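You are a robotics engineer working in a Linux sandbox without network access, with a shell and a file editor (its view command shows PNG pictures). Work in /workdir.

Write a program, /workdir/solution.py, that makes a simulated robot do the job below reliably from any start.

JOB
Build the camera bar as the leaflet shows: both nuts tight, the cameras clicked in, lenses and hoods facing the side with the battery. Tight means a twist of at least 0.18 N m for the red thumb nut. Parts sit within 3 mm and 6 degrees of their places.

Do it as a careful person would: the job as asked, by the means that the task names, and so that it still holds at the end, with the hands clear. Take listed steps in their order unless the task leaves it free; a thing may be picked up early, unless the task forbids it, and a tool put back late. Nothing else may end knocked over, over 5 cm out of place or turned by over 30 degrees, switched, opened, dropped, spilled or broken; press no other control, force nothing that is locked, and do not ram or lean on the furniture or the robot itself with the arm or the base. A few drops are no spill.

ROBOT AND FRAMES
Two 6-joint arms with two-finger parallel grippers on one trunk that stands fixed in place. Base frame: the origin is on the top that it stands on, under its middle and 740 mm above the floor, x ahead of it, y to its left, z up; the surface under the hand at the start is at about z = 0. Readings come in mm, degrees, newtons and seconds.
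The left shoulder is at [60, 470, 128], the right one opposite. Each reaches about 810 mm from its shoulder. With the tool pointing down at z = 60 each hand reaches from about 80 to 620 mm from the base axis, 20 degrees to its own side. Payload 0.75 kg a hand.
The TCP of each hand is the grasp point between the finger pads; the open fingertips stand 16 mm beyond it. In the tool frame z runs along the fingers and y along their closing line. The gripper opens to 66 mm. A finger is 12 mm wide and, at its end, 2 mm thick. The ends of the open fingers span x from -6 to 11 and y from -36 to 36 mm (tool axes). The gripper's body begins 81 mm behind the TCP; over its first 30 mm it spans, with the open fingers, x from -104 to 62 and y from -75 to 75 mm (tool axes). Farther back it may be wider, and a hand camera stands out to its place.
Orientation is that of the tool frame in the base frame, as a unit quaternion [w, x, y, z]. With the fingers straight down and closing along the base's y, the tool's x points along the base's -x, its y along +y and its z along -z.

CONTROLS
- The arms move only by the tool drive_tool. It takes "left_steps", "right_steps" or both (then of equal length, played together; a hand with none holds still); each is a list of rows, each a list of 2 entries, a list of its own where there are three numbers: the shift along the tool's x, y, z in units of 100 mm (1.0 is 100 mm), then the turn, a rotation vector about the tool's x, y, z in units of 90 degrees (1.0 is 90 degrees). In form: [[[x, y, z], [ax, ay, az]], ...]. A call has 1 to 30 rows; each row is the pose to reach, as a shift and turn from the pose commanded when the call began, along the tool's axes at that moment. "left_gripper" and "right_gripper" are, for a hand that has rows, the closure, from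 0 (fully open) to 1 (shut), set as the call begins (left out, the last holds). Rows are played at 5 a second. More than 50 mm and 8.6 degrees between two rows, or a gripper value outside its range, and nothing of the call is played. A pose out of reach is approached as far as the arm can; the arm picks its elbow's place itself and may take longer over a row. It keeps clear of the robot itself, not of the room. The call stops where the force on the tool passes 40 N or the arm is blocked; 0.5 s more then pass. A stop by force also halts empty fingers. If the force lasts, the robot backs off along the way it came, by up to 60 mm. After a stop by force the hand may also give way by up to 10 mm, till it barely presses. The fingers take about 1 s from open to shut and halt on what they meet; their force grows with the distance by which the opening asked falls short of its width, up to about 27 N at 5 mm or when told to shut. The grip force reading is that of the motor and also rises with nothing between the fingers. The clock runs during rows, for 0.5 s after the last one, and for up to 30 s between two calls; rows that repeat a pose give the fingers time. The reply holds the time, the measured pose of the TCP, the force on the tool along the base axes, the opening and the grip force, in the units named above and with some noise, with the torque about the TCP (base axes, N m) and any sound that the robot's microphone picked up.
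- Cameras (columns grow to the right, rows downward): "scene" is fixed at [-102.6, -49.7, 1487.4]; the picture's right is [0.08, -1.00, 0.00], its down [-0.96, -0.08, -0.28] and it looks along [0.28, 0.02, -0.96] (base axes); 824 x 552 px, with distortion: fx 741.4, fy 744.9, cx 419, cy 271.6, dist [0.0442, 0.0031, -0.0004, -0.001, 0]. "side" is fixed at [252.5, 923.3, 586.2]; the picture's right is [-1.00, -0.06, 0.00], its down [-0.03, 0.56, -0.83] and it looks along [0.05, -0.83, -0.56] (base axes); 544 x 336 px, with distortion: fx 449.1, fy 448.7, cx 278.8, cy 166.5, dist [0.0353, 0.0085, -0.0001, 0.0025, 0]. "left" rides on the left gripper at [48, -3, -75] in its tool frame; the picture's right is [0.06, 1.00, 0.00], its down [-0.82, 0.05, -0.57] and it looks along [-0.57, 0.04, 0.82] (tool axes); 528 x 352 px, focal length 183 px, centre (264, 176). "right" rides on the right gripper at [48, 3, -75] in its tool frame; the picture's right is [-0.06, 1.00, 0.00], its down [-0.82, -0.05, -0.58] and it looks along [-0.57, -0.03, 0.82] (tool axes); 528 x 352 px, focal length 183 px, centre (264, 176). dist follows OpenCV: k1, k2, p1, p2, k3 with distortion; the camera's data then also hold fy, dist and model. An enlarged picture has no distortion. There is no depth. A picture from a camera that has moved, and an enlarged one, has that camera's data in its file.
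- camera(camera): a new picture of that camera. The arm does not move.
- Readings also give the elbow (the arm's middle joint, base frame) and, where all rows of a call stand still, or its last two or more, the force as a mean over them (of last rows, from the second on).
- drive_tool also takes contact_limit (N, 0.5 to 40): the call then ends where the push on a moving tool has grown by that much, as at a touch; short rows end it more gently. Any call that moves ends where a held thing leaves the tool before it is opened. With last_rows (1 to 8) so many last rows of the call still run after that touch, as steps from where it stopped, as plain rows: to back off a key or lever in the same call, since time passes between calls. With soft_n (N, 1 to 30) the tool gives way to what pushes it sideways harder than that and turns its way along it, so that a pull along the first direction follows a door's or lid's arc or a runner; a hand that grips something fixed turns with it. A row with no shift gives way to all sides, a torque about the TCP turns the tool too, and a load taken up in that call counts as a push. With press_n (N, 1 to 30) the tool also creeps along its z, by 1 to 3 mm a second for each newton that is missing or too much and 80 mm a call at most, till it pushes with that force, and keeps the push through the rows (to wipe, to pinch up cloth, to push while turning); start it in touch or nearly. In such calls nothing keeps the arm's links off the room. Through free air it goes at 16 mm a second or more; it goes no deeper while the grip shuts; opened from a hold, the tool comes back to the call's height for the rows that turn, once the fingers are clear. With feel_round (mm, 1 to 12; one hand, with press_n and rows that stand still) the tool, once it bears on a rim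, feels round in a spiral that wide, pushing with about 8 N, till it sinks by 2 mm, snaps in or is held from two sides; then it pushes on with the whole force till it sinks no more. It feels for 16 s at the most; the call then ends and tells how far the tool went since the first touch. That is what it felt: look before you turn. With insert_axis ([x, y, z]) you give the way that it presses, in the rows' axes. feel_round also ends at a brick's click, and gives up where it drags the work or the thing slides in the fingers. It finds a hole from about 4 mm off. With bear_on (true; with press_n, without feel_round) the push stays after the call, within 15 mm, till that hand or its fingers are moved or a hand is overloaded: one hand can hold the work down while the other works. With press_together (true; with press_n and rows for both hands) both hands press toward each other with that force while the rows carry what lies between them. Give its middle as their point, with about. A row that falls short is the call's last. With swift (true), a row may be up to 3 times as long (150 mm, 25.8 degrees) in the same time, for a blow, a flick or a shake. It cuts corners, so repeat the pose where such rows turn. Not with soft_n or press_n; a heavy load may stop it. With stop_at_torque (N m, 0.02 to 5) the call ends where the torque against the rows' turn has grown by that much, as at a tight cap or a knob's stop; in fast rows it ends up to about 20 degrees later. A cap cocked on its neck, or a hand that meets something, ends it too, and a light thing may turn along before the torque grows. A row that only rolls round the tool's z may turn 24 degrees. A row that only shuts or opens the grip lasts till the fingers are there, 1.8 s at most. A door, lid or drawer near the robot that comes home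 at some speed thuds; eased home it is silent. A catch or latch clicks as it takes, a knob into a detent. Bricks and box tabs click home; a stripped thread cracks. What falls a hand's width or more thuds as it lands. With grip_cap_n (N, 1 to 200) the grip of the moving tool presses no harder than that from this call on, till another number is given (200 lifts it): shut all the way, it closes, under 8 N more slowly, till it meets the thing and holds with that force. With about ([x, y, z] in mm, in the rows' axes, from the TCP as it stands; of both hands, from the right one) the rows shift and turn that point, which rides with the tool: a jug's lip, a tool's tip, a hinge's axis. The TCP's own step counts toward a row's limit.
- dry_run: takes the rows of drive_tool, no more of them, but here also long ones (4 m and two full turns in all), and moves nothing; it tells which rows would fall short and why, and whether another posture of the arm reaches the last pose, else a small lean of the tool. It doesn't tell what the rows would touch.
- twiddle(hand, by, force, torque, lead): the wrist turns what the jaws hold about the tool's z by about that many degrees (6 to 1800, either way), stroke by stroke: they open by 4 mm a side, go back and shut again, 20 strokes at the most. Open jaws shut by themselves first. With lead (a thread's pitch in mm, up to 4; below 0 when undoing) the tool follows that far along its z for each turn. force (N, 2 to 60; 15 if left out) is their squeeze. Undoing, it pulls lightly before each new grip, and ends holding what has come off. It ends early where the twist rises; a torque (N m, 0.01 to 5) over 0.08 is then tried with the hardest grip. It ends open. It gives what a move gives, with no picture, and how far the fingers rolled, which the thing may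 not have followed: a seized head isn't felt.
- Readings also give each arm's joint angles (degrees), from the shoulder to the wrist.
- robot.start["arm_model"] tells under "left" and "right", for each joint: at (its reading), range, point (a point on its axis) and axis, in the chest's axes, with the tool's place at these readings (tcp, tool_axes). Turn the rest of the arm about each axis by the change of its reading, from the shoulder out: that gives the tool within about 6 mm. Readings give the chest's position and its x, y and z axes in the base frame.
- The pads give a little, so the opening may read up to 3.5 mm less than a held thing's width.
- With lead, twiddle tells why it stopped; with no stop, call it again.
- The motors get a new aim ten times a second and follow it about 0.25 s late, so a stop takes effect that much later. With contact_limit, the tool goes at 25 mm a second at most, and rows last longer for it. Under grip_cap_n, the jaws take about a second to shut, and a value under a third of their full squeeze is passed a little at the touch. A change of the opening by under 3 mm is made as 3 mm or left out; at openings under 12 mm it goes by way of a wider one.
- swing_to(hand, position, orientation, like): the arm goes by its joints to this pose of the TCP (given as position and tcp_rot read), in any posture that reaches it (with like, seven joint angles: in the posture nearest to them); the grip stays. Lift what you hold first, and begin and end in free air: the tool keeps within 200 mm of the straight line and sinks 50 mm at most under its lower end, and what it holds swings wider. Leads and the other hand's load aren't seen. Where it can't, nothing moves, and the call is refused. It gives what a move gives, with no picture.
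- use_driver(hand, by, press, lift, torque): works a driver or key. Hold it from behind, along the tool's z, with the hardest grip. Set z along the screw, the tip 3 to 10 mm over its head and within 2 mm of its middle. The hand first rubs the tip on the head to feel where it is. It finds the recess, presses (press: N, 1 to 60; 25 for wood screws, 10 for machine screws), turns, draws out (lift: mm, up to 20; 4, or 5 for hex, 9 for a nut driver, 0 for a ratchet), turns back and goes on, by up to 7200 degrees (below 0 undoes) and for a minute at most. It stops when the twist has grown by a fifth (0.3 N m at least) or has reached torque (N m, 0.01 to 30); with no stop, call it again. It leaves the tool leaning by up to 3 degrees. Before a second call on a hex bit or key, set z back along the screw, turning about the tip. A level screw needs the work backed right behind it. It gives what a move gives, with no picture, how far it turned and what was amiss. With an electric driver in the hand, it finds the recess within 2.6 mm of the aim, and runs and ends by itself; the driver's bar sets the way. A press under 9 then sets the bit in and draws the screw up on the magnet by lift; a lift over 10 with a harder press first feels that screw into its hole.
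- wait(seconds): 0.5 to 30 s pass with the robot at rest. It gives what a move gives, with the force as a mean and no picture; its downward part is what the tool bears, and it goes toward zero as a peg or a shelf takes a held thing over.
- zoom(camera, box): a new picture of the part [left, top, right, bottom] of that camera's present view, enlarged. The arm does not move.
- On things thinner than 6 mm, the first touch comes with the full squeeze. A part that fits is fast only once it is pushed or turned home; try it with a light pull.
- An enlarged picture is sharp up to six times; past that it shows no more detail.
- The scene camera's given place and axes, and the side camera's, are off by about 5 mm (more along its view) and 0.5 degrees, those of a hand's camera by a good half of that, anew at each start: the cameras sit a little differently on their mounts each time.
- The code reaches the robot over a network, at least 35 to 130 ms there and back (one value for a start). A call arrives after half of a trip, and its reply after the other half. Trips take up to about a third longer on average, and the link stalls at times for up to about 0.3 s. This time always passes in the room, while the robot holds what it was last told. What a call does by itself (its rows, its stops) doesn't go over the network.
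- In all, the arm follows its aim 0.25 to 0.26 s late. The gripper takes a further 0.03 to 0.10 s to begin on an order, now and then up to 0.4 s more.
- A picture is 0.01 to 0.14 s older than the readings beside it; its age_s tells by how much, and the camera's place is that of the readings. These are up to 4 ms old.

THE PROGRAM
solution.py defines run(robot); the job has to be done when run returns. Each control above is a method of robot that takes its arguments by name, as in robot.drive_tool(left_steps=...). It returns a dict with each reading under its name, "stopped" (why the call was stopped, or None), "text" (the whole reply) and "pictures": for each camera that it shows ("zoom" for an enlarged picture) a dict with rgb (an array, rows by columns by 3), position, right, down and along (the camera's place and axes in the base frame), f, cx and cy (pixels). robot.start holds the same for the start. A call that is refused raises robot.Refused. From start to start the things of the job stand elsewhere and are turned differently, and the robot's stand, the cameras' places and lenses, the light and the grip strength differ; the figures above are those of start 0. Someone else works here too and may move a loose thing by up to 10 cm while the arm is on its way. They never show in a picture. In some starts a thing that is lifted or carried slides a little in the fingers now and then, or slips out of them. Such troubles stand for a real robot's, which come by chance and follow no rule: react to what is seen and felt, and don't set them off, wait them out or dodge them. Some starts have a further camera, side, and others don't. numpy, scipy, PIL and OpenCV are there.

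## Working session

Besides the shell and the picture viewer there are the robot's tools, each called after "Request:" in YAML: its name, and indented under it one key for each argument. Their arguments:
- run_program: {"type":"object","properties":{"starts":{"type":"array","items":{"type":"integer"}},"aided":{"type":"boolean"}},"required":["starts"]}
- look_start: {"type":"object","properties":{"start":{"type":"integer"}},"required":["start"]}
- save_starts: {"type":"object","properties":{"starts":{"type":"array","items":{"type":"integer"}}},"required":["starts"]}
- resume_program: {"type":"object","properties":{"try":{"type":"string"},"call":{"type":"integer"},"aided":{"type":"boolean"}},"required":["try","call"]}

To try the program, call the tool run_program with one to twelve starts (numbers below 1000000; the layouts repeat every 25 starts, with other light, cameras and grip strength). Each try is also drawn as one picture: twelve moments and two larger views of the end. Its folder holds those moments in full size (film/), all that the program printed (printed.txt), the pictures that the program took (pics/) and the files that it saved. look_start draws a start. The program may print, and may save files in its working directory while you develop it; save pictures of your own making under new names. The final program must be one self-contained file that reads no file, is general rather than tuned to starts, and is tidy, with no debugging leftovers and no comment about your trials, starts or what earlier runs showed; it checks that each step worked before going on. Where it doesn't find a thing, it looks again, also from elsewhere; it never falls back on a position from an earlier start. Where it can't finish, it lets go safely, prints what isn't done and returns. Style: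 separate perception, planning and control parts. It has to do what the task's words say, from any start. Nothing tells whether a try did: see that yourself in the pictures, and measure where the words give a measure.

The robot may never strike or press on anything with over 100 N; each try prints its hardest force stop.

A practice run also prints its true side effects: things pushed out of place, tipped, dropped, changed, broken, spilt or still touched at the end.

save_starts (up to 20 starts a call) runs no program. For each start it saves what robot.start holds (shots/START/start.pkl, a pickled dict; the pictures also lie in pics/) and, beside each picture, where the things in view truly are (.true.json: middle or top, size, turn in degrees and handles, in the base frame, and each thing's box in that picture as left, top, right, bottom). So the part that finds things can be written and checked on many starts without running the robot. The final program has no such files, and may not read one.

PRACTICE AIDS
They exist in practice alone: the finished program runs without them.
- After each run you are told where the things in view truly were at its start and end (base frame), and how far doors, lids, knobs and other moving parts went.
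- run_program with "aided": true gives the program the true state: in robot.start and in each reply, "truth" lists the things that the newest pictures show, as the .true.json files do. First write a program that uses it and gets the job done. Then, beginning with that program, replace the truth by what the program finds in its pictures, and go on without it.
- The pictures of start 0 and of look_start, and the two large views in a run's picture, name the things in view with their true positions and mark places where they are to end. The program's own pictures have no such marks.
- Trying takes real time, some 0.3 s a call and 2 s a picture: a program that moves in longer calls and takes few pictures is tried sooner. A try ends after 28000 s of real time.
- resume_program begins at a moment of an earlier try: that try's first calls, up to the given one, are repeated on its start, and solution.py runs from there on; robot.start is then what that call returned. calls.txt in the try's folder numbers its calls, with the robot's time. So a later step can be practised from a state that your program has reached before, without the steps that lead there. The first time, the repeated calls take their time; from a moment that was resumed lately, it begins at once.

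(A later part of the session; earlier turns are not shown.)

Request:
run_program:
  starts: [428,429,430,431,432,434,438,441,443,444,447,449]

```text
start 428: the program ran to its end; ended at 1895 s after 1036 calls; force stops 0; side effects: none; picture: runs/071_start428/film.png
truly, at the start (base frame, mm): camera bar foot middle [316.0, -76.0, 20.0], turned -172.0 degrees; upright middle [390.0, 365.0, 67.0], turned -90.0 degrees; upright middle [390.0, 300.0, 67.0], turned -90.0 degrees; camera rail middle [462.0, 265.0, 15.0], turned -90.0 degrees; camera cradle middle [126.0, 46.0, 10.0], turned -82.0 degrees; sun hood middle [163.0, -299.0, 14.0], turned 107.0 degrees; camera cradle middle [435.0, -457.0, 14.0], turned -168.0 degrees; sun hood middle [365.0, -345.0, 18.0], turned -90.0 degrees; camera cradle middle [73.0, -250.0, 10.0], turned -146.0 degrees; sun hood middle [271.0, -358.0, 18.0], turned 166.0 degrees; bar battery middle [287.0, 370.0, 36.0], turned -106.0 degrees; green recorder middle [256.0, 204.0, 18.0], turned -92.0 degrees; red thumb nut middle [355.0, 213.0, 12.0], turned -161.0 degrees; red thumb nut middle [214.0, 452.0, 8.0], turned -39.0 degrees; bar camera middle [560.0, -419.0, 14.0], turned -134.0 degrees; bar camera middle [454.0, -309.0, 18.0], turned -21.0 degrees
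truly, at the end (base frame, mm): camera bar foot middle [316.0, -76.0, 20.0], turned -172.0 degrees; upright middle [376.0, -104.0, 77.0], turned 98.0 degrees; upright middle [266.0, -120.0, 77.0], turned 98.0 degrees; camera rail middle [321.0, -113.0, 124.0], turned -171.0 degrees; camera cradle middle [430.0, -96.0, 136.0], turned -172.0 degrees; sun hood middle [212.0, -122.0, 189.0], turned -172.0 degrees; camera cradle middle [213.0, -129.0, 136.0], turned 9.0 degrees; sun hood middle [429.0, -89.0, 189.0], turned -172.0 degrees; camera cradle middle [322.0, -112.0, 136.0], turned -171.0 degrees; sun hood middle [321.0, -104.0, 189.0], turned -172.0 degrees; bar battery middle [371.0, -38.0, 46.0], turned -82.0 degrees; green recorder middle [253.0, -56.0, 28.0], turned -172.0 degrees; red thumb nut middle [376.0, -104.0, 133.0], turned 41.0 degrees; red thumb nut middle [266.0, -120.0, 133.0], turned 97.0 degrees; bar camera middle [430.0, -96.0, 168.0], turned -172.0 degrees; bar camera middle [322.0, -112.0, 168.0], turned -172.0 degrees
Trying again: the nut is not where it was.
Trying again: the right hand was stopped (stopped in row 11 (right hand): the held thing left the tool; the commanded pose is now the measured one).

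start 429: the program ran to its end; ended at 1823 s after 1022 calls; force stops 0; side effects: none; picture: runs/071_start429/film.png
truly, at the start (base frame, mm): camera bar foot middle [291.0, -58.0, 20.0], turned -157.0 degrees; upright middle [350.0, 389.0, 67.0], turned -88.0 degrees; upright middle [353.0, 324.0, 67.0], turned -88.0 degrees; camera rail middle [426.0, 292.0, 15.0], turned -88.0 degrees; camera cradle middle [391.0, -574.0, 10.0], turned -86.0 degrees; sun hood middle [342.0, -235.0, 18.0], turned -72.0 degrees; camera cradle middle [534.0, -306.0, 10.0], turned 9.0 degrees; sun hood middle [358.0, -329.0, 18.0], turned -91.0 degrees; camera cradle middle [201.0, -566.0, 10.0], turned 52.0 degrees; sun hood middle [375.0, -426.0, 18.0], turned -54.0 degrees; bar battery middle [251.0, 308.0, 36.0], turned 92.0 degrees; green recorder middle [182.0, 108.0, 14.0], turned -22.0 degrees; red thumb nut middle [363.0, 273.0, 12.0], turned 2.0 degrees; red thumb nut middle [467.0, 63.0, 8.0], turned -68.0 degrees; bar camera middle [491.0, -555.0, 14.0], turned 164.0 degrees; bar camera middle [260.0, -345.0, 18.0], turned 66.0 degrees
truly, at the end (base frame, mm): camera bar foot middle [291.0, -58.0, 20.0], turned -157.0 degrees; upright middle [253.0, -113.0, 77.0], turned 111.0 degrees; upright middle [356.0, -69.0, 77.0], turned -158.0 degrees; camera rail middle [305.0, -91.0, 124.0], turned -157.0 degrees; camera cradle middle [406.0, -48.0, 136.0], turned 24.0 degrees; sun hood middle [200.0, -127.0, 189.0], turned -157.0 degrees; camera cradle middle [305.0, -91.0, 136.0], turned 23.0 degrees; sun hood middle [302.0, -84.0, 189.0], turned -157.0 degrees; camera cradle middle [204.0, -134.0, 136.0], turned -157.0 degrees; sun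 hood middle [403.0, -41.0, 189.0], turned -157.0 degrees; bar battery middle [333.0, -6.0, 46.0], turned -67.0 degrees; green recorder middle [225.0, -55.0, 28.0], turned 23.0 degrees; red thumb nut middle [356.0, -69.0, 133.0], turned -79.0 degrees; red thumb nut middle [253.0, -113.0, 133.0], turned -86.0 degrees; bar camera middle [305.0, -91.0, 168.0], turned -157.0 degrees; bar camera middle [204.0, -134.0, 168.0], turned -157.0 degrees
Trying again: the upright has slid in the hand.

start 430: the program ran to its end; ended at 1769 s after 958 calls; force stops 0; side effects: none; picture: runs/071_start430/film.png
truly, at the start (base frame, mm): camera bar foot middle [321.0, -50.0, 20.0], turned -93.0 degrees; upright middle [352.0, 346.0, 67.0], turned -88.0 degrees; upright middle [354.0, 281.0, 67.0], turned -88.0 degrees; camera rail middle [428.0, 249.0, 15.0], turned -88.0 degrees; camera cradle middle [186.0, -323.0, 10.0], turned -54.0 degrees; sun hood middle [183.0, -107.0, 14.0], turned 115.0 degrees; camera cradle middle [71.0, -199.0, 10.0], turned 81.0 degrees; sun hood middle [385.0, -347.0, 18.0], turned 3.0 degrees; camera cradle middle [396.0, -550.0, 10.0], turned -53.0 degrees; sun hood middle [304.0, -261.0, 18.0], turned 150.0 degrees; bar battery middle [253.0, 312.0, 36.0], turned 2.0 degrees; green recorder middle [290.0, 150.0, 18.0], turned -145.0 degrees; red thumb nut middle [321.0, 239.0, 12.0], turned 109.0 degrees; red thumb nut middle [440.0, -132.0, 8.0], turned 23.0 degrees; bar camera middle [455.0, -253.0, 35.0], turned -90.0 degrees; bar camera middle [456.0, -410.0, 18.0], turned 40.0 degrees
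truly, at the end (base frame, mm): camera bar foot middle [321.0, -50.0, 20.0], turned -93.0 degrees; upright middle [360.0, 4.0, 77.0], turned 86.0 degrees; upright middle [353.0, -108.0, 77.0], turned 174.0 degrees; camera rail middle [357.0, -53.0, 124.0], turned 87.0 degrees; camera cradle middle [351.0, -163.0, 136.0], turned 87.0 degrees; sun hood middle [356.0, 58.0, 189.0], turned -93.0 degrees; camera cradle middle [363.0, 57.0, 136.0], turned -93.0 degrees; sun hood middle [349.0, -52.0, 189.0], turned -94.0 degrees; camera cradle middle [357.0, -53.0, 136.0], turned -94.0 degrees; sun hood middle [343.0, -162.0, 189.0], turned -94.0 degrees; bar battery middle [293.0, 12.0, 46.0], turned -3.0 degrees; green recorder middle [289.0, -108.0, 28.0], turned 87.0 degrees; red thumb nut middle [360.0, 4.0, 133.0], turned 23.0 degrees; red thumb nut middle [353.0, -108.0, 133.0], turned -85.0 degrees; bar camera middle [363.0, 57.0, 168.0], turned -93.0 degrees; bar camera middle [357.0, -53.0, 168.0], turned -94.0 degrees

start 431: the program ran to its end; ended at 2065 s after 1072 calls; force stops 0; side effects: none; picture: runs/071_start431/film.png
truly, at the start (base frame, mm): camera bar foot middle [289.0, 34.0, 20.0], turned -19.0 degrees; upright middle [390.0, 415.0, 67.0], turned -90.0 degrees; upright middle [390.0, 350.0, 67.0], turned -90.0 degrees; camera rail middle [462.0, 315.0, 15.0], turned -90.0 degrees; camera cradle middle [442.0, -388.0, 14.0], turned 81.0 degrees; sun hood middle [360.0, -215.0, 18.0], turned 116.0 degrees; camera cradle middle [87.0, -180.0, 10.0], turned 31.0 degrees; sun hood middle [365.0, -295.0, 18.0], turned -90.0 degrees; camera cradle middle [66.0, -280.0, 10.0], turned 92.0 degrees; sun hood middle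 [264.0, -349.0, 18.0], turned -155.0 degrees; bar battery middle [133.0, 305.0, 32.0], turned -40.0 degrees; green recorder middle [282.0, 269.0, 18.0], turned -141.0 degrees; red thumb nut middle [390.0, 275.0, 12.0], turned -90.0 degrees; red thumb nut middle [346.0, 425.0, 12.0], turned 64.0 degrees; bar camera middle [276.0, -193.0, 18.0], turned -177.0 degrees; bar camera middle [370.0, -114.0, 14.0], turned 91.0 degrees
truly, at the end (base frame, mm): camera bar foot middle [289.0, 34.0, 20.0], turned -19.0 degrees; upright middle [353.0, 49.0, 77.0], turned -21.0 degrees; upright middle [248.0, 86.0, 77.0], turned 69.0 degrees; camera rail middle [300.0, 68.0, 124.0], turned -18.0 degrees; camera cradle middle [300.0, 68.0, 136.0], turned 161.0 degrees; sun hood middle [194.0, 95.0, 189.0], turned -20.0 degrees; camera cradle middle [196.0, 103.0, 136.0], turned 161.0 degrees; sun hood middle [298.0, 61.0, 189.0], turned -19.0 degrees; camera cradle middle [404.0, 33.0, 136.0], turned 162.0 degrees; sun hood middle [401.0, 26.0, 189.0], turned -19.0 degrees; bar battery middle [222.0, 24.0, 46.0], turned 71.0 degrees; green recorder middle [337.0, -13.0, 28.0], turned 161.0 degrees; red thumb nut middle [248.0, 86.0, 133.0], turned -164.0 degrees; red thumb nut middle [353.0, 49.0, 133.0], turned 50.0 degrees; bar camera middle [300.0, 68.0, 168.0], turned -19.0 degrees; bar camera middle [196.0, 103.0, 168.0], turned -19.0 degrees
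Trying again: the recorder is not where it was.

start 432: the program did not end by itself; ended at 250 s after 144 calls; force stops 0; side effects: none; picture: runs/071_start432/film.png
truly, at the start (base frame, mm): camera bar foot middle [335.0, 10.0, 20.0], turned -90.0 degrees; upright middle [370.0, 431.0, 67.0], turned -87.0 degrees; upright middle [373.0, 366.0, 67.0], turned -87.0 degrees; camera rail middle [447.0, 335.0, 15.0], turned -87.0 degrees; camera cradle middle [56.0, -250.0, 10.0], turned 99.0 degrees; sun hood middle [260.0, -255.0, 18.0], turned -115.0 degrees; camera cradle middle [550.0, -298.0, 10.0], turned 11.0 degrees; sun hood middle [365.0, -295.0, 18.0], turned -90.0 degrees; camera cradle middle [294.0, -357.0, 14.0], turned 5.0 degrees; sun hood middle [669.0, -272.0, 14.0], turned 136.0 degrees; bar battery middle [135.0, 43.0, 32.0], turned 1.0 degrees; green recorder middle [279.0, 255.0, 18.0], turned -87.0 degrees; red thumb nut middle [344.0, 316.0, 12.0], turned -132.0 degrees; red thumb nut middle [441.0, 113.0, 8.0], turned 5.0 degrees; bar camera middle [452.0, 17.0, 14.0], turned 139.0 degrees; bar camera middle [390.0, -526.0, 14.0], turned 88.0 degrees
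truly, at the end (base frame, mm): camera bar foot middle [335.0, 10.0, 20.0], turned -90.0 degrees; upright middle [370.0, 431.0, 67.0], turned -87.0 degrees; upright middle [373.0, 366.0, 67.0], turned -87.0 degrees; camera rail middle [447.0, 335.0, 15.0], turned -87.0 degrees; camera cradle middle [56.0, -250.0, 10.0], turned 99.0 degrees; sun hood middle [260.0, -255.0, 18.0], turned -115.0 degrees; camera cradle middle [550.0, -298.0, 10.0], turned 11.0 degrees; sun hood middle [365.0, -295.0, 18.0], turned -90.0 degrees; camera cradle middle [294.0, -357.0, 14.0], turned 5.0 degrees; sun hood middle [669.0, -272.0, 14.0], turned 136.0 degrees; bar battery middle [135.0, 43.0, 32.0], turned 1.0 degrees; green recorder middle [279.0, 255.0, 18.0], turned -87.0 degrees; red thumb nut middle [344.0, 316.0, 12.0], turned -132.0 degrees; red thumb nut middle [441.0, 113.0, 8.0], turned 5.0 degrees; bar camera middle [128.0, -139.0, 14.0], turned 90.0 degrees; bar camera middle [390.0, -526.0, 14.0], turned 88.0 degrees

start 434: the program ran to its end; ended at 1727 s after 874 calls; force stops 0; side effects: none; picture: runs/071_start434/film.png
truly, at the start (base frame, mm): camera bar foot middle [243.0, 49.0, 20.0], turned -173.0 degrees; upright middle [340.0, 415.0, 67.0], turned -90.0 degrees; upright middle [340.0, 350.0, 67.0], turned -90.0 degrees; camera rail middle [412.0, 315.0, 15.0], turned -90.0 degrees; camera cradle middle [291.0, -214.0, 14.0], turned 92.0 degrees; sun hood middle [220.0, -524.0, 14.0], turned 99.0 degrees; camera cradle middle [398.0, -236.0, 14.0], turned -115.0 degrees; sun hood middle [348.0, -355.0, 18.0], turned 59.0 degrees; camera cradle middle [281.0, -380.0, 14.0], turned 89.0 degrees; sun hood middle [111.0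, -291.0, 14.0], turned 24.0 degrees; bar battery middle [264.0, 377.0, 36.0], turned -111.0 degrees; green recorder middle [203.0, 250.0, 18.0], turned -92.0 degrees; red thumb nut middle [280.0, 270.0, 12.0], turned 17.0 degrees; red thumb nut middle [326.0, 519.0, 8.0], turned -85.0 degrees; bar camera middle [537.0, -347.0, 14.0], turned 118.0 degrees; bar camera middle [516.0, -257.0, 14.0], turned 60.0 degrees
truly, at the end (base frame, mm): camera bar foot middle [243.0, 49.0, 20.0], turned -173.0 degrees; upright middle [192.0, 6.0, 77.0], turned -174.0 degrees; upright middle [303.0, 21.0, 77.0], turned -174.0 degrees; camera rail middle [248.0, 13.0, 124.0], turned 8.0 degrees; camera cradle middle [357.0, 29.0, 136.0], turned -173.0 degrees; sun hood middle [249.0, -296.0, 18.0], turned 33.0 degrees; camera cradle middle [400.0, -234.0, 14.0], turned -113.0 degrees; sun hood middle [348.0, -355.0, 18.0], turned 59.0 degrees; camera cradle middle [248.0, 14.0, 136.0], turned -173.0 degrees; sun hood middle [111.0, -291.0, 14.0], turned 24.0 degrees; bar battery middle [264.0, 377.0, 36.0], turned -111.0 degrees; green recorder middle [203.0, 250.0, 18.0], turned -92.0 degrees; red thumb nut middle [192.0, 6.0, 133.0], turned -135.0 degrees; red thumb nut middle [303.0, 21.0, 133.0], turned -93.0 degrees; bar camera middle [537.0, -347.0, 14.0], turned 118.0 degrees; bar camera middle [390.0, -282.0, 31.0], turned -150.0 degrees
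Trying again: the cradle is not where it was.
Trying again: the cradle is not where it was.
Trying again: no cradle can be taken as things lie.
Trying again: no cradle can be taken as things lie.
Trying again: the cradle is not where it was.
Trying again: no cradle can be taken as things lie.
Trying again: the cradle is not where it was.
Trying again: no cradle can be taken as things lie.
Trying again: the cradle is not where it was.
Trying again: no cradle can be taken as things lie.
Trying again: the cradle is not where it was.
Trying again: no cradle can be taken as things lie.
Stopped: no try has worked. Not built in: cradle, camera, camera, camera, hood, hood, hood, recorder, battery.

start 438: the program ran to its end; ended at 1881 s after 1085 calls; force stops 0; side effects: none; picture: runs/071_start438/film.png
truly, at the start (base frame, mm): camera bar foot middle [354.0, -43.0, 20.0], turned -80.0 degrees; upright middle [390.0, 365.0, 67.0], turned -90.0 degrees; upright middle [390.0, 300.0, 67.0], turned -90.0 degrees; camera rail middle [462.0, 265.0, 15.0], turned -90.0 degrees; camera cradle middle [169.0, -169.0, 10.0], turned -84.0 degrees; sun hood middle [307.0, -244.0, 18.0], turned 159.0 degrees; camera cradle middle [332.0, -596.0, 10.0], turned 5.0 degrees; sun hood middle [355.0, -344.0, 18.0], turned 77.0 degrees; camera cradle middle [524.0, -491.0, 10.0], turned 95.0 degrees; sun hood middle [264.0, -437.0, 18.0], turned -7.0 degrees; bar battery middle [67.0, 307.0, 32.0], turned 36.0 degrees; green recorder middle [565.0, 338.0, 14.0], turned 133.0 degrees; red thumb nut middle [339.0, 272.0, 12.0], turned 160.0 degrees; red thumb nut middle [338.0, 438.0, 8.0], turned 158.0 degrees; bar camera middle [551.0, -387.0, 14.0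], turned 8.0 degrees; bar camera middle [598.0, -304.0, 14.0], turned 174.0 degrees
truly, at the end (base frame, mm): camera bar foot middle [354.0, -43.0, 20.0], turned -80.0 degrees; upright middle [399.0, -92.0, 77.0], turned -82.0 degrees; upright middle [380.0, 18.0, 77.0], turned 8.0 degrees; camera rail middle [389.0, -37.0, 124.0], turned -81.0 degrees; camera cradle middle [372.0, 72.0, 136.0], turned -81.0 degrees; sun hood middle [366.0, 70.0, 189.0], turned -81.0 degrees; camera cradle middle [406.0, -146.0, 136.0], turned -81.0 degrees; sun hood middle [383.0, -38.0, 189.0], turned -81.0 degrees; camera cradle middle [390.0, -37.0, 136.0], turned 99.0 degrees; sun hood middle [399.0, -147.0, 189.0], turned -80.0 degrees; bar battery middle [314.0, 12.0, 46.0], turned 9.0 degrees; green recorder middle [336.0, -106.0, 28.0], turned -80.0 degrees; red thumb nut middle [399.0, -92.0, 133.0], turned 176.0 degrees; red thumb nut middle [380.0, 18.0, 133.0], turned -151.0 degrees; bar camera middle [372.0, 72.0, 168.0], turned -80.0 degrees; bar camera middle [406.0, -146.0, 168.0], turned -80.0 degrees

start 441: the program ran to its end; ended at 2284 s after 1198 calls; force stops 0; side effects: none; picture: runs/071_start441/film.png
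truly, at the start (base frame, mm): camera bar foot middle [323.0, -46.0, 20.0], turned -96.0 degrees; upright middle [390.0, 365.0, 67.0], turned -90.0 degrees; upright middle [390.0, 300.0, 67.0], turned -90.0 degrees; camera rail middle [462.0, 265.0, 15.0], turned -90.0 degrees; camera cradle middle [450.0, -144.0, 10.0], turned -65.0 degrees; sun hood middle [72.0, -169.0, 14.0], turned 78.0 degrees; camera cradle middle [248.0, -319.0, 14.0], turned -92.0 degrees; sun hood middle [344.0, -320.0, 18.0], turned 3.0 degrees; camera cradle middle [56.0, -276.0, 10.0], turned -99.0 degrees; sun hood middle [531.0, -356.0, 14.0], turned -91.0 degrees; bar battery middle [239.0, 460.0, 32.0], turned 96.0 degrees; green recorder middle [290.0, 195.0, 18.0], turned -90.0 degrees; red thumb nut middle [390.0, 225.0, 12.0], turned -90.0 degrees; red thumb nut middle [560.0, 363.0, 8.0], turned 83.0 degrees; bar camera middle [370.0, -262.0, 18.0], turned 78.0 degrees; bar camera middle [434.0, -577.0, 14.0], turned 80.0 degrees
truly, at the end (base frame, mm): camera bar foot middle [323.0, -46.0, 20.0], turned -96.0 degrees; upright middle [353.0, -106.0, 77.0], turned -98.0 degrees; upright middle [365.0, 5.0, 77.0], turned 172.0 degrees; camera rail middle [360.0, -50.0, 124.0], turned -96.0 degrees; camera cradle middle [359.0, -50.0, 136.0], turned 83.0 degrees; sun hood middle [341.0, -159.0, 189.0], turned -96.0 degrees; camera cradle middle [348.0, -160.0, 136.0], turned 84.0 degrees; sun hood middle [364.0, 61.0, 189.0], turned -97.0 degrees; camera cradle middle [371.0, 59.0, 136.0], turned 84.0 degrees; sun hood middle [352.0, -50.0, 189.0], turned -97.0 degrees; bar battery middle [300.0, 17.0, 46.0], turned -6.0 degrees; green recorder middle [288.0, -103.0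, 28.0], turned -96.0 degrees; red thumb nut middle [365.0, 5.0, 133.0], turned -7.0 degrees; red thumb nut middle [353.0, -106.0, 133.0], turned 78.0 degrees; bar camera middle [348.0, -160.0, 168.0], turned -96.0 degrees; bar camera middle [359.0, -50.0, 168.0], turned -97.0 degrees
Trying again: the camera could not be used as it was held.

start 443: the program ran to its end; ended at 2227 s after 1046 calls; force stops 0; side effects: none; picture: runs/071_start443/film.png
truly, at the start (base frame, mm): camera bar foot middle [295.0, 0.0, 20.0], turned -164.0 degrees; upright middle [390.0, 365.0, 67.0], turned -90.0 degrees; upright middle [390.0, 300.0, 67.0], turned -90.0 degrees; camera rail middle [462.0, 265.0, 15.0], turned -90.0 degrees; camera cradle middle [37.0, -310.0, 10.0], turned 85.0 degrees; sun hood middle [394.0, -252.0, 18.0], turned -3.0 degrees; camera cradle middle [551.0, -316.0, 10.0], turned -102.0 degrees; sun hood middle [344.0, -370.0, 18.0], turned 12.0 degrees; camera cradle middle [453.0, -352.0, 14.0], turned 39.0 degrees; sun hood middle [215.0, -548.0, 14.0], turned 27.0 degrees; bar battery middle [48.0, 219.0, 32.0], turned 151.0 degrees; green recorder middle [303.0, 217.0, 18.0], turned -172.0 degrees; red thumb nut middle [328.0, 316.0, 12.0], turned -96.0 degrees; red thumb nut middle [515.0, 312.0, 8.0], turned -158.0 degrees; bar camera middle [238.0, -153.0, 14.0], turned -61.0 degrees; bar camera middle [353.0, -582.0, 14.0], turned 69.0 degrees
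truly, at the end (base frame, mm): camera bar foot middle [295.0, 0.0, 20.0], turned -164.0 degrees; upright middle [359.0, -19.0, 77.0], turned -166.0 degrees; upright middle [252.0, -50.0, 77.0], turned 106.0 degrees; camera rail middle [306.0, -34.0, 125.0], turned -164.0 degrees; camera cradle middle [37.0, -310.0, 10.0], turned 85.0 degrees; sun hood middle [394.0, -252.0, 18.0], turned -3.0 degrees; camera cradle middle [551.0, -316.0, 10.0], turned -102.0 degrees; sun hood middle [344.0, -370.0, 18.0], turned 12.0 degrees; camera cradle middle [453.0, -352.0, 14.0], turned 39.0 degrees; sun hood middle [215.0, -548.0, 14.0], turned 27.0 degrees; bar battery middle [48.0, 219.0, 32.0], turned 151.0 degrees; green recorder middle [303.0, 217.0, 18.0], turned -172.0 degrees; red thumb nut middle [359.0, -19.0, 133.0], turned -99.0 degrees; red thumb nut middle [257.0, -60.0, 138.0], turned -157.0 degrees; bar camera middle [238.0, -153.0, 14.0], turned -61.0 degrees; bar camera middle [348.0, -139.0, 14.0], turned 0.0 degrees
Trying again: the left hand was stopped (stopped in row 10 (left hand): the held thing left the tool; the commanded pose is now the measured one).
Trying again: the nut is not at its place.
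Trying again: the nut is not where it was.
Trying again: the nut is not where it was.
Trying again: the nut is not where it was.
Trying again: the nut is not where it was.
Trying again: the nut is not where it was.
Trying again: no nut can be taken as things lie.
Trying again: the nut is not where it was.
Trying again: the nut is not where it was.
Trying again: the nut is not where it was.
Trying again: the nut is not where it was.
Trying again: no nut can be taken as things lie.
Stopped: no try has worked. Not built in: nut, cradle, cradle, cradle, camera, camera, camera, hood, hood, hood, recorder, battery.

start 444: the program ran to its end; ended at 1917 s after 1073 calls; force stops 0; side effects: none; picture: runs/071_start444/film.png
truly, at the start (base frame, mm): camera bar foot middle [340.0, -50.0, 20.0], turned -87.0 degrees; upright middle [385.0, 383.0, 67.0], turned -93.0 degrees; upright middle [381.0, 319.0, 67.0], turned -93.0 degrees; camera rail middle [451.0, 279.0, 15.0], turned -93.0 degrees; camera cradle middle [203.0, 83.0, 10.0], turned 88.0 degrees; sun hood middle [377.0, -242.0, 18.0], turned -28.0 degrees; camera cradle middle [328.0, -562.0, 10.0], turned 165.0 degrees; sun hood middle [389.0, -356.0, 18.0], turned -29.0 degrees; camera cradle middle [103.0, -283.0, 10.0], turned -135.0 degrees; sun hood middle [342.0, -444.0, 18.0], turned 137.0 degrees; bar battery middle [367.0, 474.0, 32.0], turned -135.0 degrees; green recorder middle [537.0, 286.0, 14.0], turned -60.0 degrees; red thumb nut middle [336.0, 308.0, 12.0], turned -94.0 degrees; red thumb nut middle [466.0, 49.0, 8.0], turned -115.0 degrees; bar camera middle [194.0, -131.0, 14.0], turned 114.0 degrees; bar camera middle [297.0, -262.0, 18.0], turned -13.0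 degrees
truly, at the end (base frame, mm): camera bar foot middle [340.0, -50.0, 20.0], turned -87.0 degrees; upright middle [372.0, 8.0, 77.0], turned -88.0 degrees; upright middle [379.0, -104.0, 77.0], turned -179.0 degrees; camera rail middle [376.0, -47.0, 124.0], turned 93.0 degrees; camera cradle middle [370.0, 62.0, 136.0], turned 93.0 degrees; sun hood middle [375.0, -157.0, 189.0], turned -87.0 degrees; camera cradle middle [382.0, -157.0, 136.0], turned -87.0 degrees; sun hood middle [370.0, -49.0, 189.0], turned -86.0 degrees; camera cradle middle [376.0, -48.0, 136.0], turned -86.0 degrees; sun hood middle [362.0, 61.0, 189.0], turned -87.0 degrees; bar battery middle [305.0, 8.0, 46.0], turned 3.0 degrees; green recorder middle [315.0, -112.0, 28.0], turned -87.0 degrees; red thumb nut middle [372.0, 8.0, 133.0], turned -12.0 degrees; red thumb nut middle [379.0, -104.0, 133.0], turned 16.0 degrees; bar camera middle [376.0, -48.0, 168.0], turned -86.0 degrees; bar camera middle [382.0, -157.0, 168.0], turned -87.0 degrees
Trying again: the cradle is not where it was.
Trying again: the right arm was stopped on its way (stopped in row 11 (right hand): the held thing left the tool; the commanded pose is now the measured one).

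start 447: the program ran to its end; ended at 1906 s after 1078 calls; force stops 0; side effects: none; picture: runs/071_start447/film.png
truly, at the start (base frame, mm): camera bar foot middle [335.0, -40.0, 20.0], turned -90.0 degrees; upright middle [348.0, 388.0, 67.0], turned -92.0 degrees; upright middle [346.0, 323.0, 67.0], turned -92.0 degrees; camera rail middle [416.0, 285.0, 15.0], turned -92.0 degrees; camera cradle middle [566.0, -468.0, 10.0], turned 174.0 degrees; sun hood middle [189.0, -124.0, 14.0], turned -169.0 degrees; camera cradle middle [271.0, -324.0, 14.0], turned -10.0 degrees; sun hood middle [374.0, -312.0, 18.0], turned 27.0 degrees; camera cradle middle [352.0, -425.0, 14.0], turned -159.0 degrees; sun hood middle [224.0, -560.0, 14.0], turned -112.0 degrees; bar battery middle [77.0, 113.0, 32.0], turned 113.0 degrees; green recorder middle [231.0, 364.0, 18.0], turned -178.0 degrees; red thumb nut middle [329.0, 265.0, 12.0], turned -178.0 degrees; red thumb nut middle [256.0, 281.0, 12.0], turned 98.0 degrees; bar camera middle [186.0, -320.0, 14.0], turned -85.0 degrees; bar camera middle [463.0, 14.0, 14.0], turned -122.0 degrees
truly, at the end (base frame, mm): camera bar foot middle [335.0, -40.0, 20.0], turned -90.0 degrees; upright middle [371.0, -96.0, 77.0], turned -92.0 degrees; upright middle [371.0, 16.0, 77.0], turned 88.0 degrees; camera rail middle [371.0, -40.0, 124.0], turned 90.0 degrees; camera cradle middle [370.0, -40.0, 136.0], turned -90.0 degrees; sun hood middle [363.0, 70.0, 189.0], turned -90.0 degrees; camera cradle middle [371.0, 70.0, 136.0], turned -90.0 degrees; sun hood middle [363.0, -40.0, 189.0], turned -90.0 degrees; camera cradle middle [370.0, -150.0, 136.0], turned -89.0 degrees; sun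 hood middle [363.0, -150.0, 189.0], turned -90.0 degrees; bar battery middle [304.0, 20.0, 46.0], turned 0.0 degrees; green recorder middle [306.0, -101.0, 28.0], turned -90.0 degrees; red thumb nut middle [371.0, 16.0, 133.0], turned 91.0 degrees; red thumb nut middle [371.0, -96.0, 133.0], turned -138.0 degrees; bar camera middle [370.0, -150.0, 168.0], turned -90.0 degrees; bar camera middle [371.0, 70.0, 168.0], turned -90.0 degrees
Trying again: the camera is not where it was.

start 449: the program ran to its end; ended at 2005 s after 1138 calls; force stops 0; side effects: none; picture: runs/071_start449/film.png
truly, at the start (base frame, mm): camera bar foot middle [314.0, -17.0, 20.0], turned 6.0 degrees; upright middle [377.0, 351.0, 67.0], turned -92.0 degrees; upright middle [376.0, 286.0, 67.0], turned -92.0 degrees; camera rail middle [447.0, 249.0, 15.0], turned -92.0 degrees; camera cradle middle [396.0, -141.0, 10.0], turned 5.0 degrees; sun hood middle [309.0, -164.0, 14.0], turned 92.0 degrees; camera cradle middle [279.0, -296.0, 14.0], turned 9.0 degrees; sun hood middle [373.0, -362.0, 18.0], turned 88.0 degrees; camera cradle middle [158.0, -344.0, 10.0], turned 167.0 degrees; sun hood middle [451.0, -429.0, 18.0], turned 13.0 degrees; bar battery middle [247.0, 340.0, 36.0], turned -155.0 degrees; green recorder middle [310.0, 171.0, 18.0], turned -159.0 degrees; red thumb nut middle [325.0, 277.0, 12.0], turned 2.0 degrees; red thumb nut middle [233.0, 95.0, 8.0], turned -97.0 degrees; bar camera middle [139.0, -204.0, 14.0], turned -9.0 degrees; bar camera middle [534.0, -365.0, 14.0], turned -180.0 degrees
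truly, at the end (base frame, mm): camera bar foot middle [314.0, -17.0, 20.0], turned 6.0 degrees; upright middle [366.0, 25.0, 77.0], turned -85.0 degrees; upright middle [255.0, 13.0, 77.0], turned 6.0 degrees; camera rail middle [311.0, 19.0, 124.0], turned 6.0 degrees; camera cradle middle [311.0, 19.0, 136.0], turned 6.0 degrees; sun hood middle [203.0, 1.0, 189.0], turned 6.0 degrees; camera cradle middle [202.0, 8.0, 136.0], turned 6.0 degrees; sun hood middle [421.0, 24.0, 189.0], turned 6.0 degrees; camera cradle middle [420.0, 31.0, 136.0], turned 6.0 degrees; sun hood middle [311.0, 12.0, 189.0], turned 6.0 degrees; bar battery middle [257.0, -54.0, 46.0], turned 96.0 degrees; green recorder middle [377.0, -39.0, 28.0], turned -174.0 degrees; red thumb nut middle [255.0, 13.0, 133.0], turned 21.0 degrees; red thumb nut middle [366.0, 25.0, 133.0], turned 124.0 degrees; bar camera middle [311.0, 19.0, 168.0], turned 6.0 degrees; bar camera middle [202.0, 8.0, 168.0], turned 6.0 degrees
Trying again: the nut is not where it was.
```

```bash
cd /workdir; uptime; free -m; ls runs | tail -14; ls -la runs/071_start432; cat runs/071_start432/printed.txt; tail -22 runs/071_start432/calls.txt | cut -c1-200; ls -la --time-style=full-iso runs/071_start432/pics | tail -5; diff solution.py dev/final_071.py && echo same
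```

```text
 10:31:07 up  2:39,  0 users,  load average: 0.06, 0.05, 0.65
               total        used        free      shared  buff/cache   available
Mem:            3984         300        3738          13         138        3684
Swap:              0           0           0
069_start911
070_start935
071_start428
071_start429
071_start430
071_start431
071_start432
071_start434
071_start438
071_start441
071_start443
071_start444
071_start447
071_start449
total 1696
drwxr-xr-x   4 agent agent    4096 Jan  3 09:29 .
drwxr-xr-x 206 agent agent   12288 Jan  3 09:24 ..
-rw-r--r--   1 agent agent    2701 Jan  1  1970 calls.txt
drwxr-xr-x   2 agent agent    4096 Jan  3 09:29 film
-rw-r--r--   1 agent agent 1533666 Jan  1  1970 film.png
drwxr-xr-x   2 agent agent    4096 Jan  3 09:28 pics
-rw-r--r--   1 agent agent       0 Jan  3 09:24 printed.txt
-rw-r--r--   1 agent agent  169816 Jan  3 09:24 solution.py
123 219.6 s camera
124 219.8 s zoom
125 222.9 s drive_tool
126 223.0 s camera
127 223.1 s zoom
128 226.1 s drive_tool
129 227.3 s drive_tool
130 229.3 s drive_tool
131 231.3 s drive_tool
132 233.8 s drive_tool
133 233.9 s camera
134 234.1 s zoom
135 235.2 s swing_to
136 239.7 s drive_tool
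137 239.8 s camera
138 239.9 s zoom
139 242.1 s drive_tool
140 243.9 s drive_tool
141 246.8 s drive_tool
142 249.2 s drive_tool
143 249.3 s camera
144 249.4 s zoom
-rw-r--r-- 1 agent agent 267758 1970-01-01 00:00:00.000000000 +0000 166_zoom.png
-rw-r--r-- 1 agent agent    195 1970-01-01 00:00:00.000000000 +0000 171_right.json
-rw-r--r-- 1 agent agent 291554 1970-01-01 00:00:00.000000000 +0000 171_right.png
-rw-r--r-- 1 agent agent    195 1970-01-01 00:00:00.000000000 +0000 172_zoom.json
-rw-r--r-- 1 agent agent 261974 1970-01-01 00:00:00.000000000 +0000 172_zoom.png
same
```

```bash
cd /workdir; ls runs/071_start434/film runs/071_start443/film; ls runs/071_start434/pics/*.png | wc -l; grep -nE "camera|zoom" runs/071_start434/calls.txt | tail -150 | awk '{printf "%s ", $0; if (NR%1==0) print ""}' | cut -c1-100 | head -30
```

```text
runs/071_start434/film:
00_0s.png
01_46s.png
02_94s.png
03_156s.png
04_225s.png
05_402s.png
06_559s.png
07_824s.png
08_963s.png
09_1189s.png
10_1398s.png
11_1727s.png

runs/071_start443/film:
00_0s.png
01_59s.png
02_107s.png
03_218s.png
04_349s.png
05_542s.png
06_753s.png
07_1039s.png
08_1287s.png
09_1588s.png
10_1863s.png
11_2227s.png
366
637:637 1317.1 s zoom 
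638:638 1317.2 s zoom 
639:639 1317.2 s zoom 
640:640 1317.3 s zoom 
641:641 1317.4 s zoom 
642:642 1317.5 s zoom 
643:643 1317.6 s zoom 
644:644 1317.7 s zoom 
645:645 1317.8 s zoom 
646:646 1317.9 s zoom 
650:650 1334.7 s camera 
653:653 1342.6 s camera 
656:656 1352.1 s camera 
657:657 1352.2 s zoom 
662:662 1366.7 s zoom 
663:663 1366.8 s zoom 
664:664 1366.9 s zoom 
665:665 1367.0 s zoom 
666:666 1367.1 s zoom 
667:667 1367.2 s zoom 
668:668 1367.3 s zoom 
669:669 1367.4 s zoom 
670:670 1367.5 s zoom 
671:671 1367.6 s zoom 
672:672 1367.7 s zoom 
673:673 1367.8 s zoom 
676:676 1377.6 s camera 
677:677 1377.7 s zoom 
682:682 1392.9 s zoom 
683:683 1393.0 s zoom 
```

View /workdir/runs/071_start434/film/11_1727s.png

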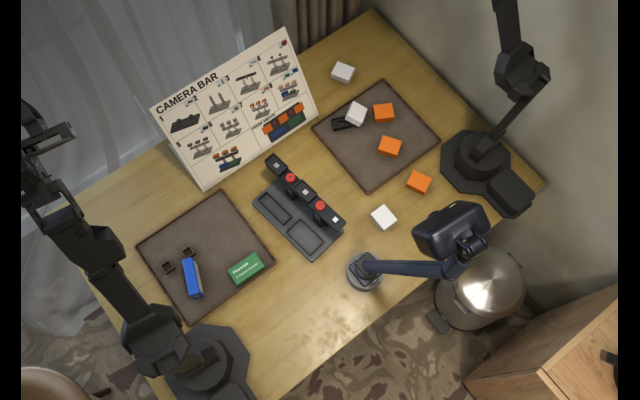

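```bash
cd /workdir; python3 - <<'EOF'
import cv2, numpy as np, glob
fs=sorted(glob.glob('runs/071_start434/film/*.png'))
ims=[cv2.resize(cv2.imread(f)[40:260,250:480],None,fx=2,fy=2) for f in [fs[0]]+fs[3:10]]
cv2.imwrite('pics/v.png',np.vstack([np.hstack(ims[:4]),np.hstack(ims[4:])]))
EOF
ls runs/071_start443/pics/*.png | sed 's/.*\///' | awk -F'[_.]' '{printf "%s%s ", $1, substr($2,1,1)}' | cut -c1-1500
```

```text
000l 000r 000s 000s 007z 008z 009z 010z 011z 012z 013z 014z 015z 016z 017z 018z 019z 023l 024z 028l 029z 033l 034z 039l 040z 045l 046z 051l 052z 057l 058z 062l 063z 066l 067z 076r 077z 080r 081z 085r 086z 091r 092z 097r 098z 1001l 1007r 1012r 1013z 1018z 1019z 1020z 1021z 1022z 1023z 1024z 1025z 1026z 1027z 1028z 1029z 1032r 1035r 103r 1040l 1043l 1048r 104z 1051r 1054r 1061l 1064l 1069r 1075l 1081r 1086l 1091r 1094r 1099l 109r 1103l 1106l 110z 113r 114z 118r 119z 124z 125z 126z 127z 128z 129z 130z 131z 132z 133z 134z 135z 136z 140r 141z 144r 145z 153r 154z 157r 158z 164r 165z 169r 170z 173r 174z 187r 188z 192r 193z 199r 200z 207l 208z 210l 211z 216l 217z 221l 222z 229l 230z 233l 234z 238l 239z 241l 242z 253z 254z 255z 256z 257z 258z 259z 260z 261z 262z 263z 264z 267l 268z 270l 271z 278l 279z 283l 284z 295l 296z 299l 300z 303l 304z 306l 307z 314l 315z 318l 319z 320z 330l 331z 332z 335l 336z 337z 340l 341z 343l 344z 349l 350z 353l 354z 356l 357z 373l 374z 380r 381z 461l 462z 464l 465z 470l 471z 475l 476z 478l 479z 481l 482z 496l 497z 502z 503z 504z 505z 506z 507z 508z 509z 510z 511z 512z 513z 517r 520r 525l 528l 534r 537r 538z 544z 545z 546z 547z 548z 549z 550z 551z 552z 553z 554z 555z 558r 561r 567l 570l 575r 576z 582z 583z 584z 585z 586z 587z 588z 589z 590z 591z 592z 593z 596r 599r 604l 607l 613r 616r 619r 625l 631r 632z 637z 638z 639z 640z 641z 642z 643z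 644z 645z 646z 647z 648z 651r 654r 659l 662l 668r 671r 674r 675z 678z 679z 680z 681z 682z 683z 684z 685z 686z 687z 688z 6
```

View /workdir/pics/v.png

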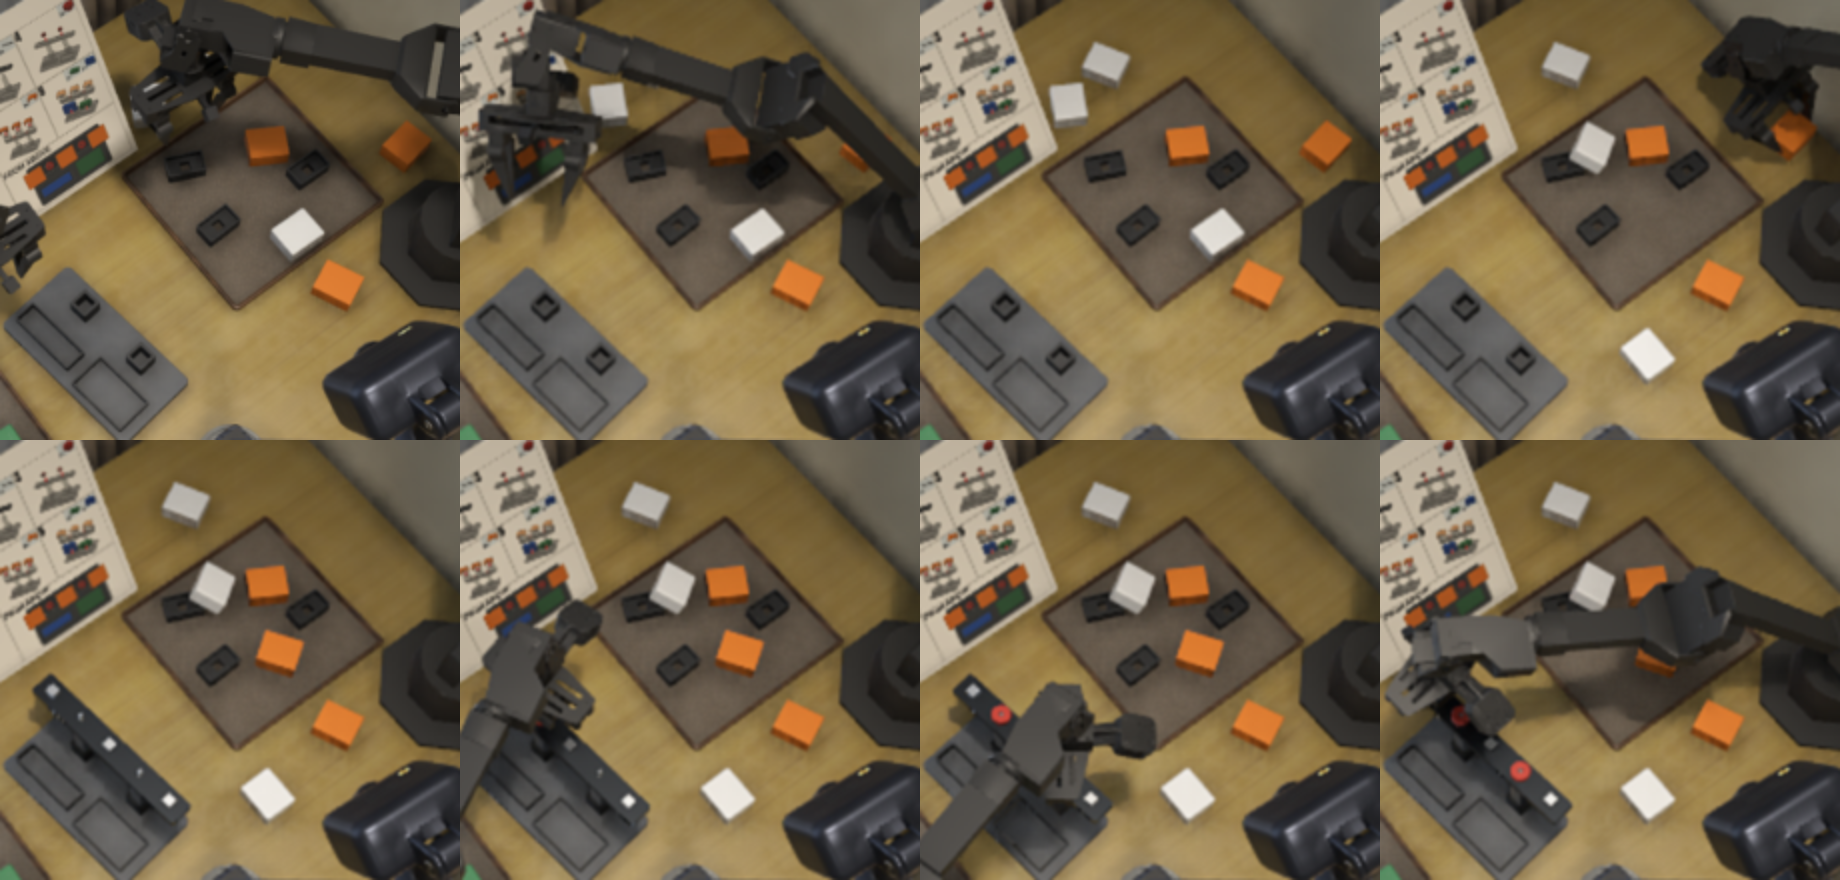

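```bash
cd /workdir && ls && wc -l src/*.py && free -m && ls runs | tail -15 && diff -r src dev/src_071 && echo same
```

```text
__pycache__
dev
pics
runs
shots
solution.py
src
start0
   382 src/a_geometry.py
   224 src/b_parts.py
   441 src/c_vision.py
    74 src/d_calibration.py
   194 src/e_survey.py
   210 src/f_world.py
   332 src/g_planner.py
   130 src/h_vantage.py
   221 src/k_arm.py
   126 src/l_eyes.py
   311 src/m_scout.py
   518 src/n_skills.py
    81 src/z_job.py
  3244 total
               total        used        free      shared  buff/cache   available
Mem:            3984         361        3577          13         297        3623
Swap:              0           0           0
068_start987
069_start911
070_start935
071_start428
071_start429
071_start430
071_start431
071_start432
071_start434
071_start438
071_start441
071_start443
071_start444
071_start447
071_start449
same
```

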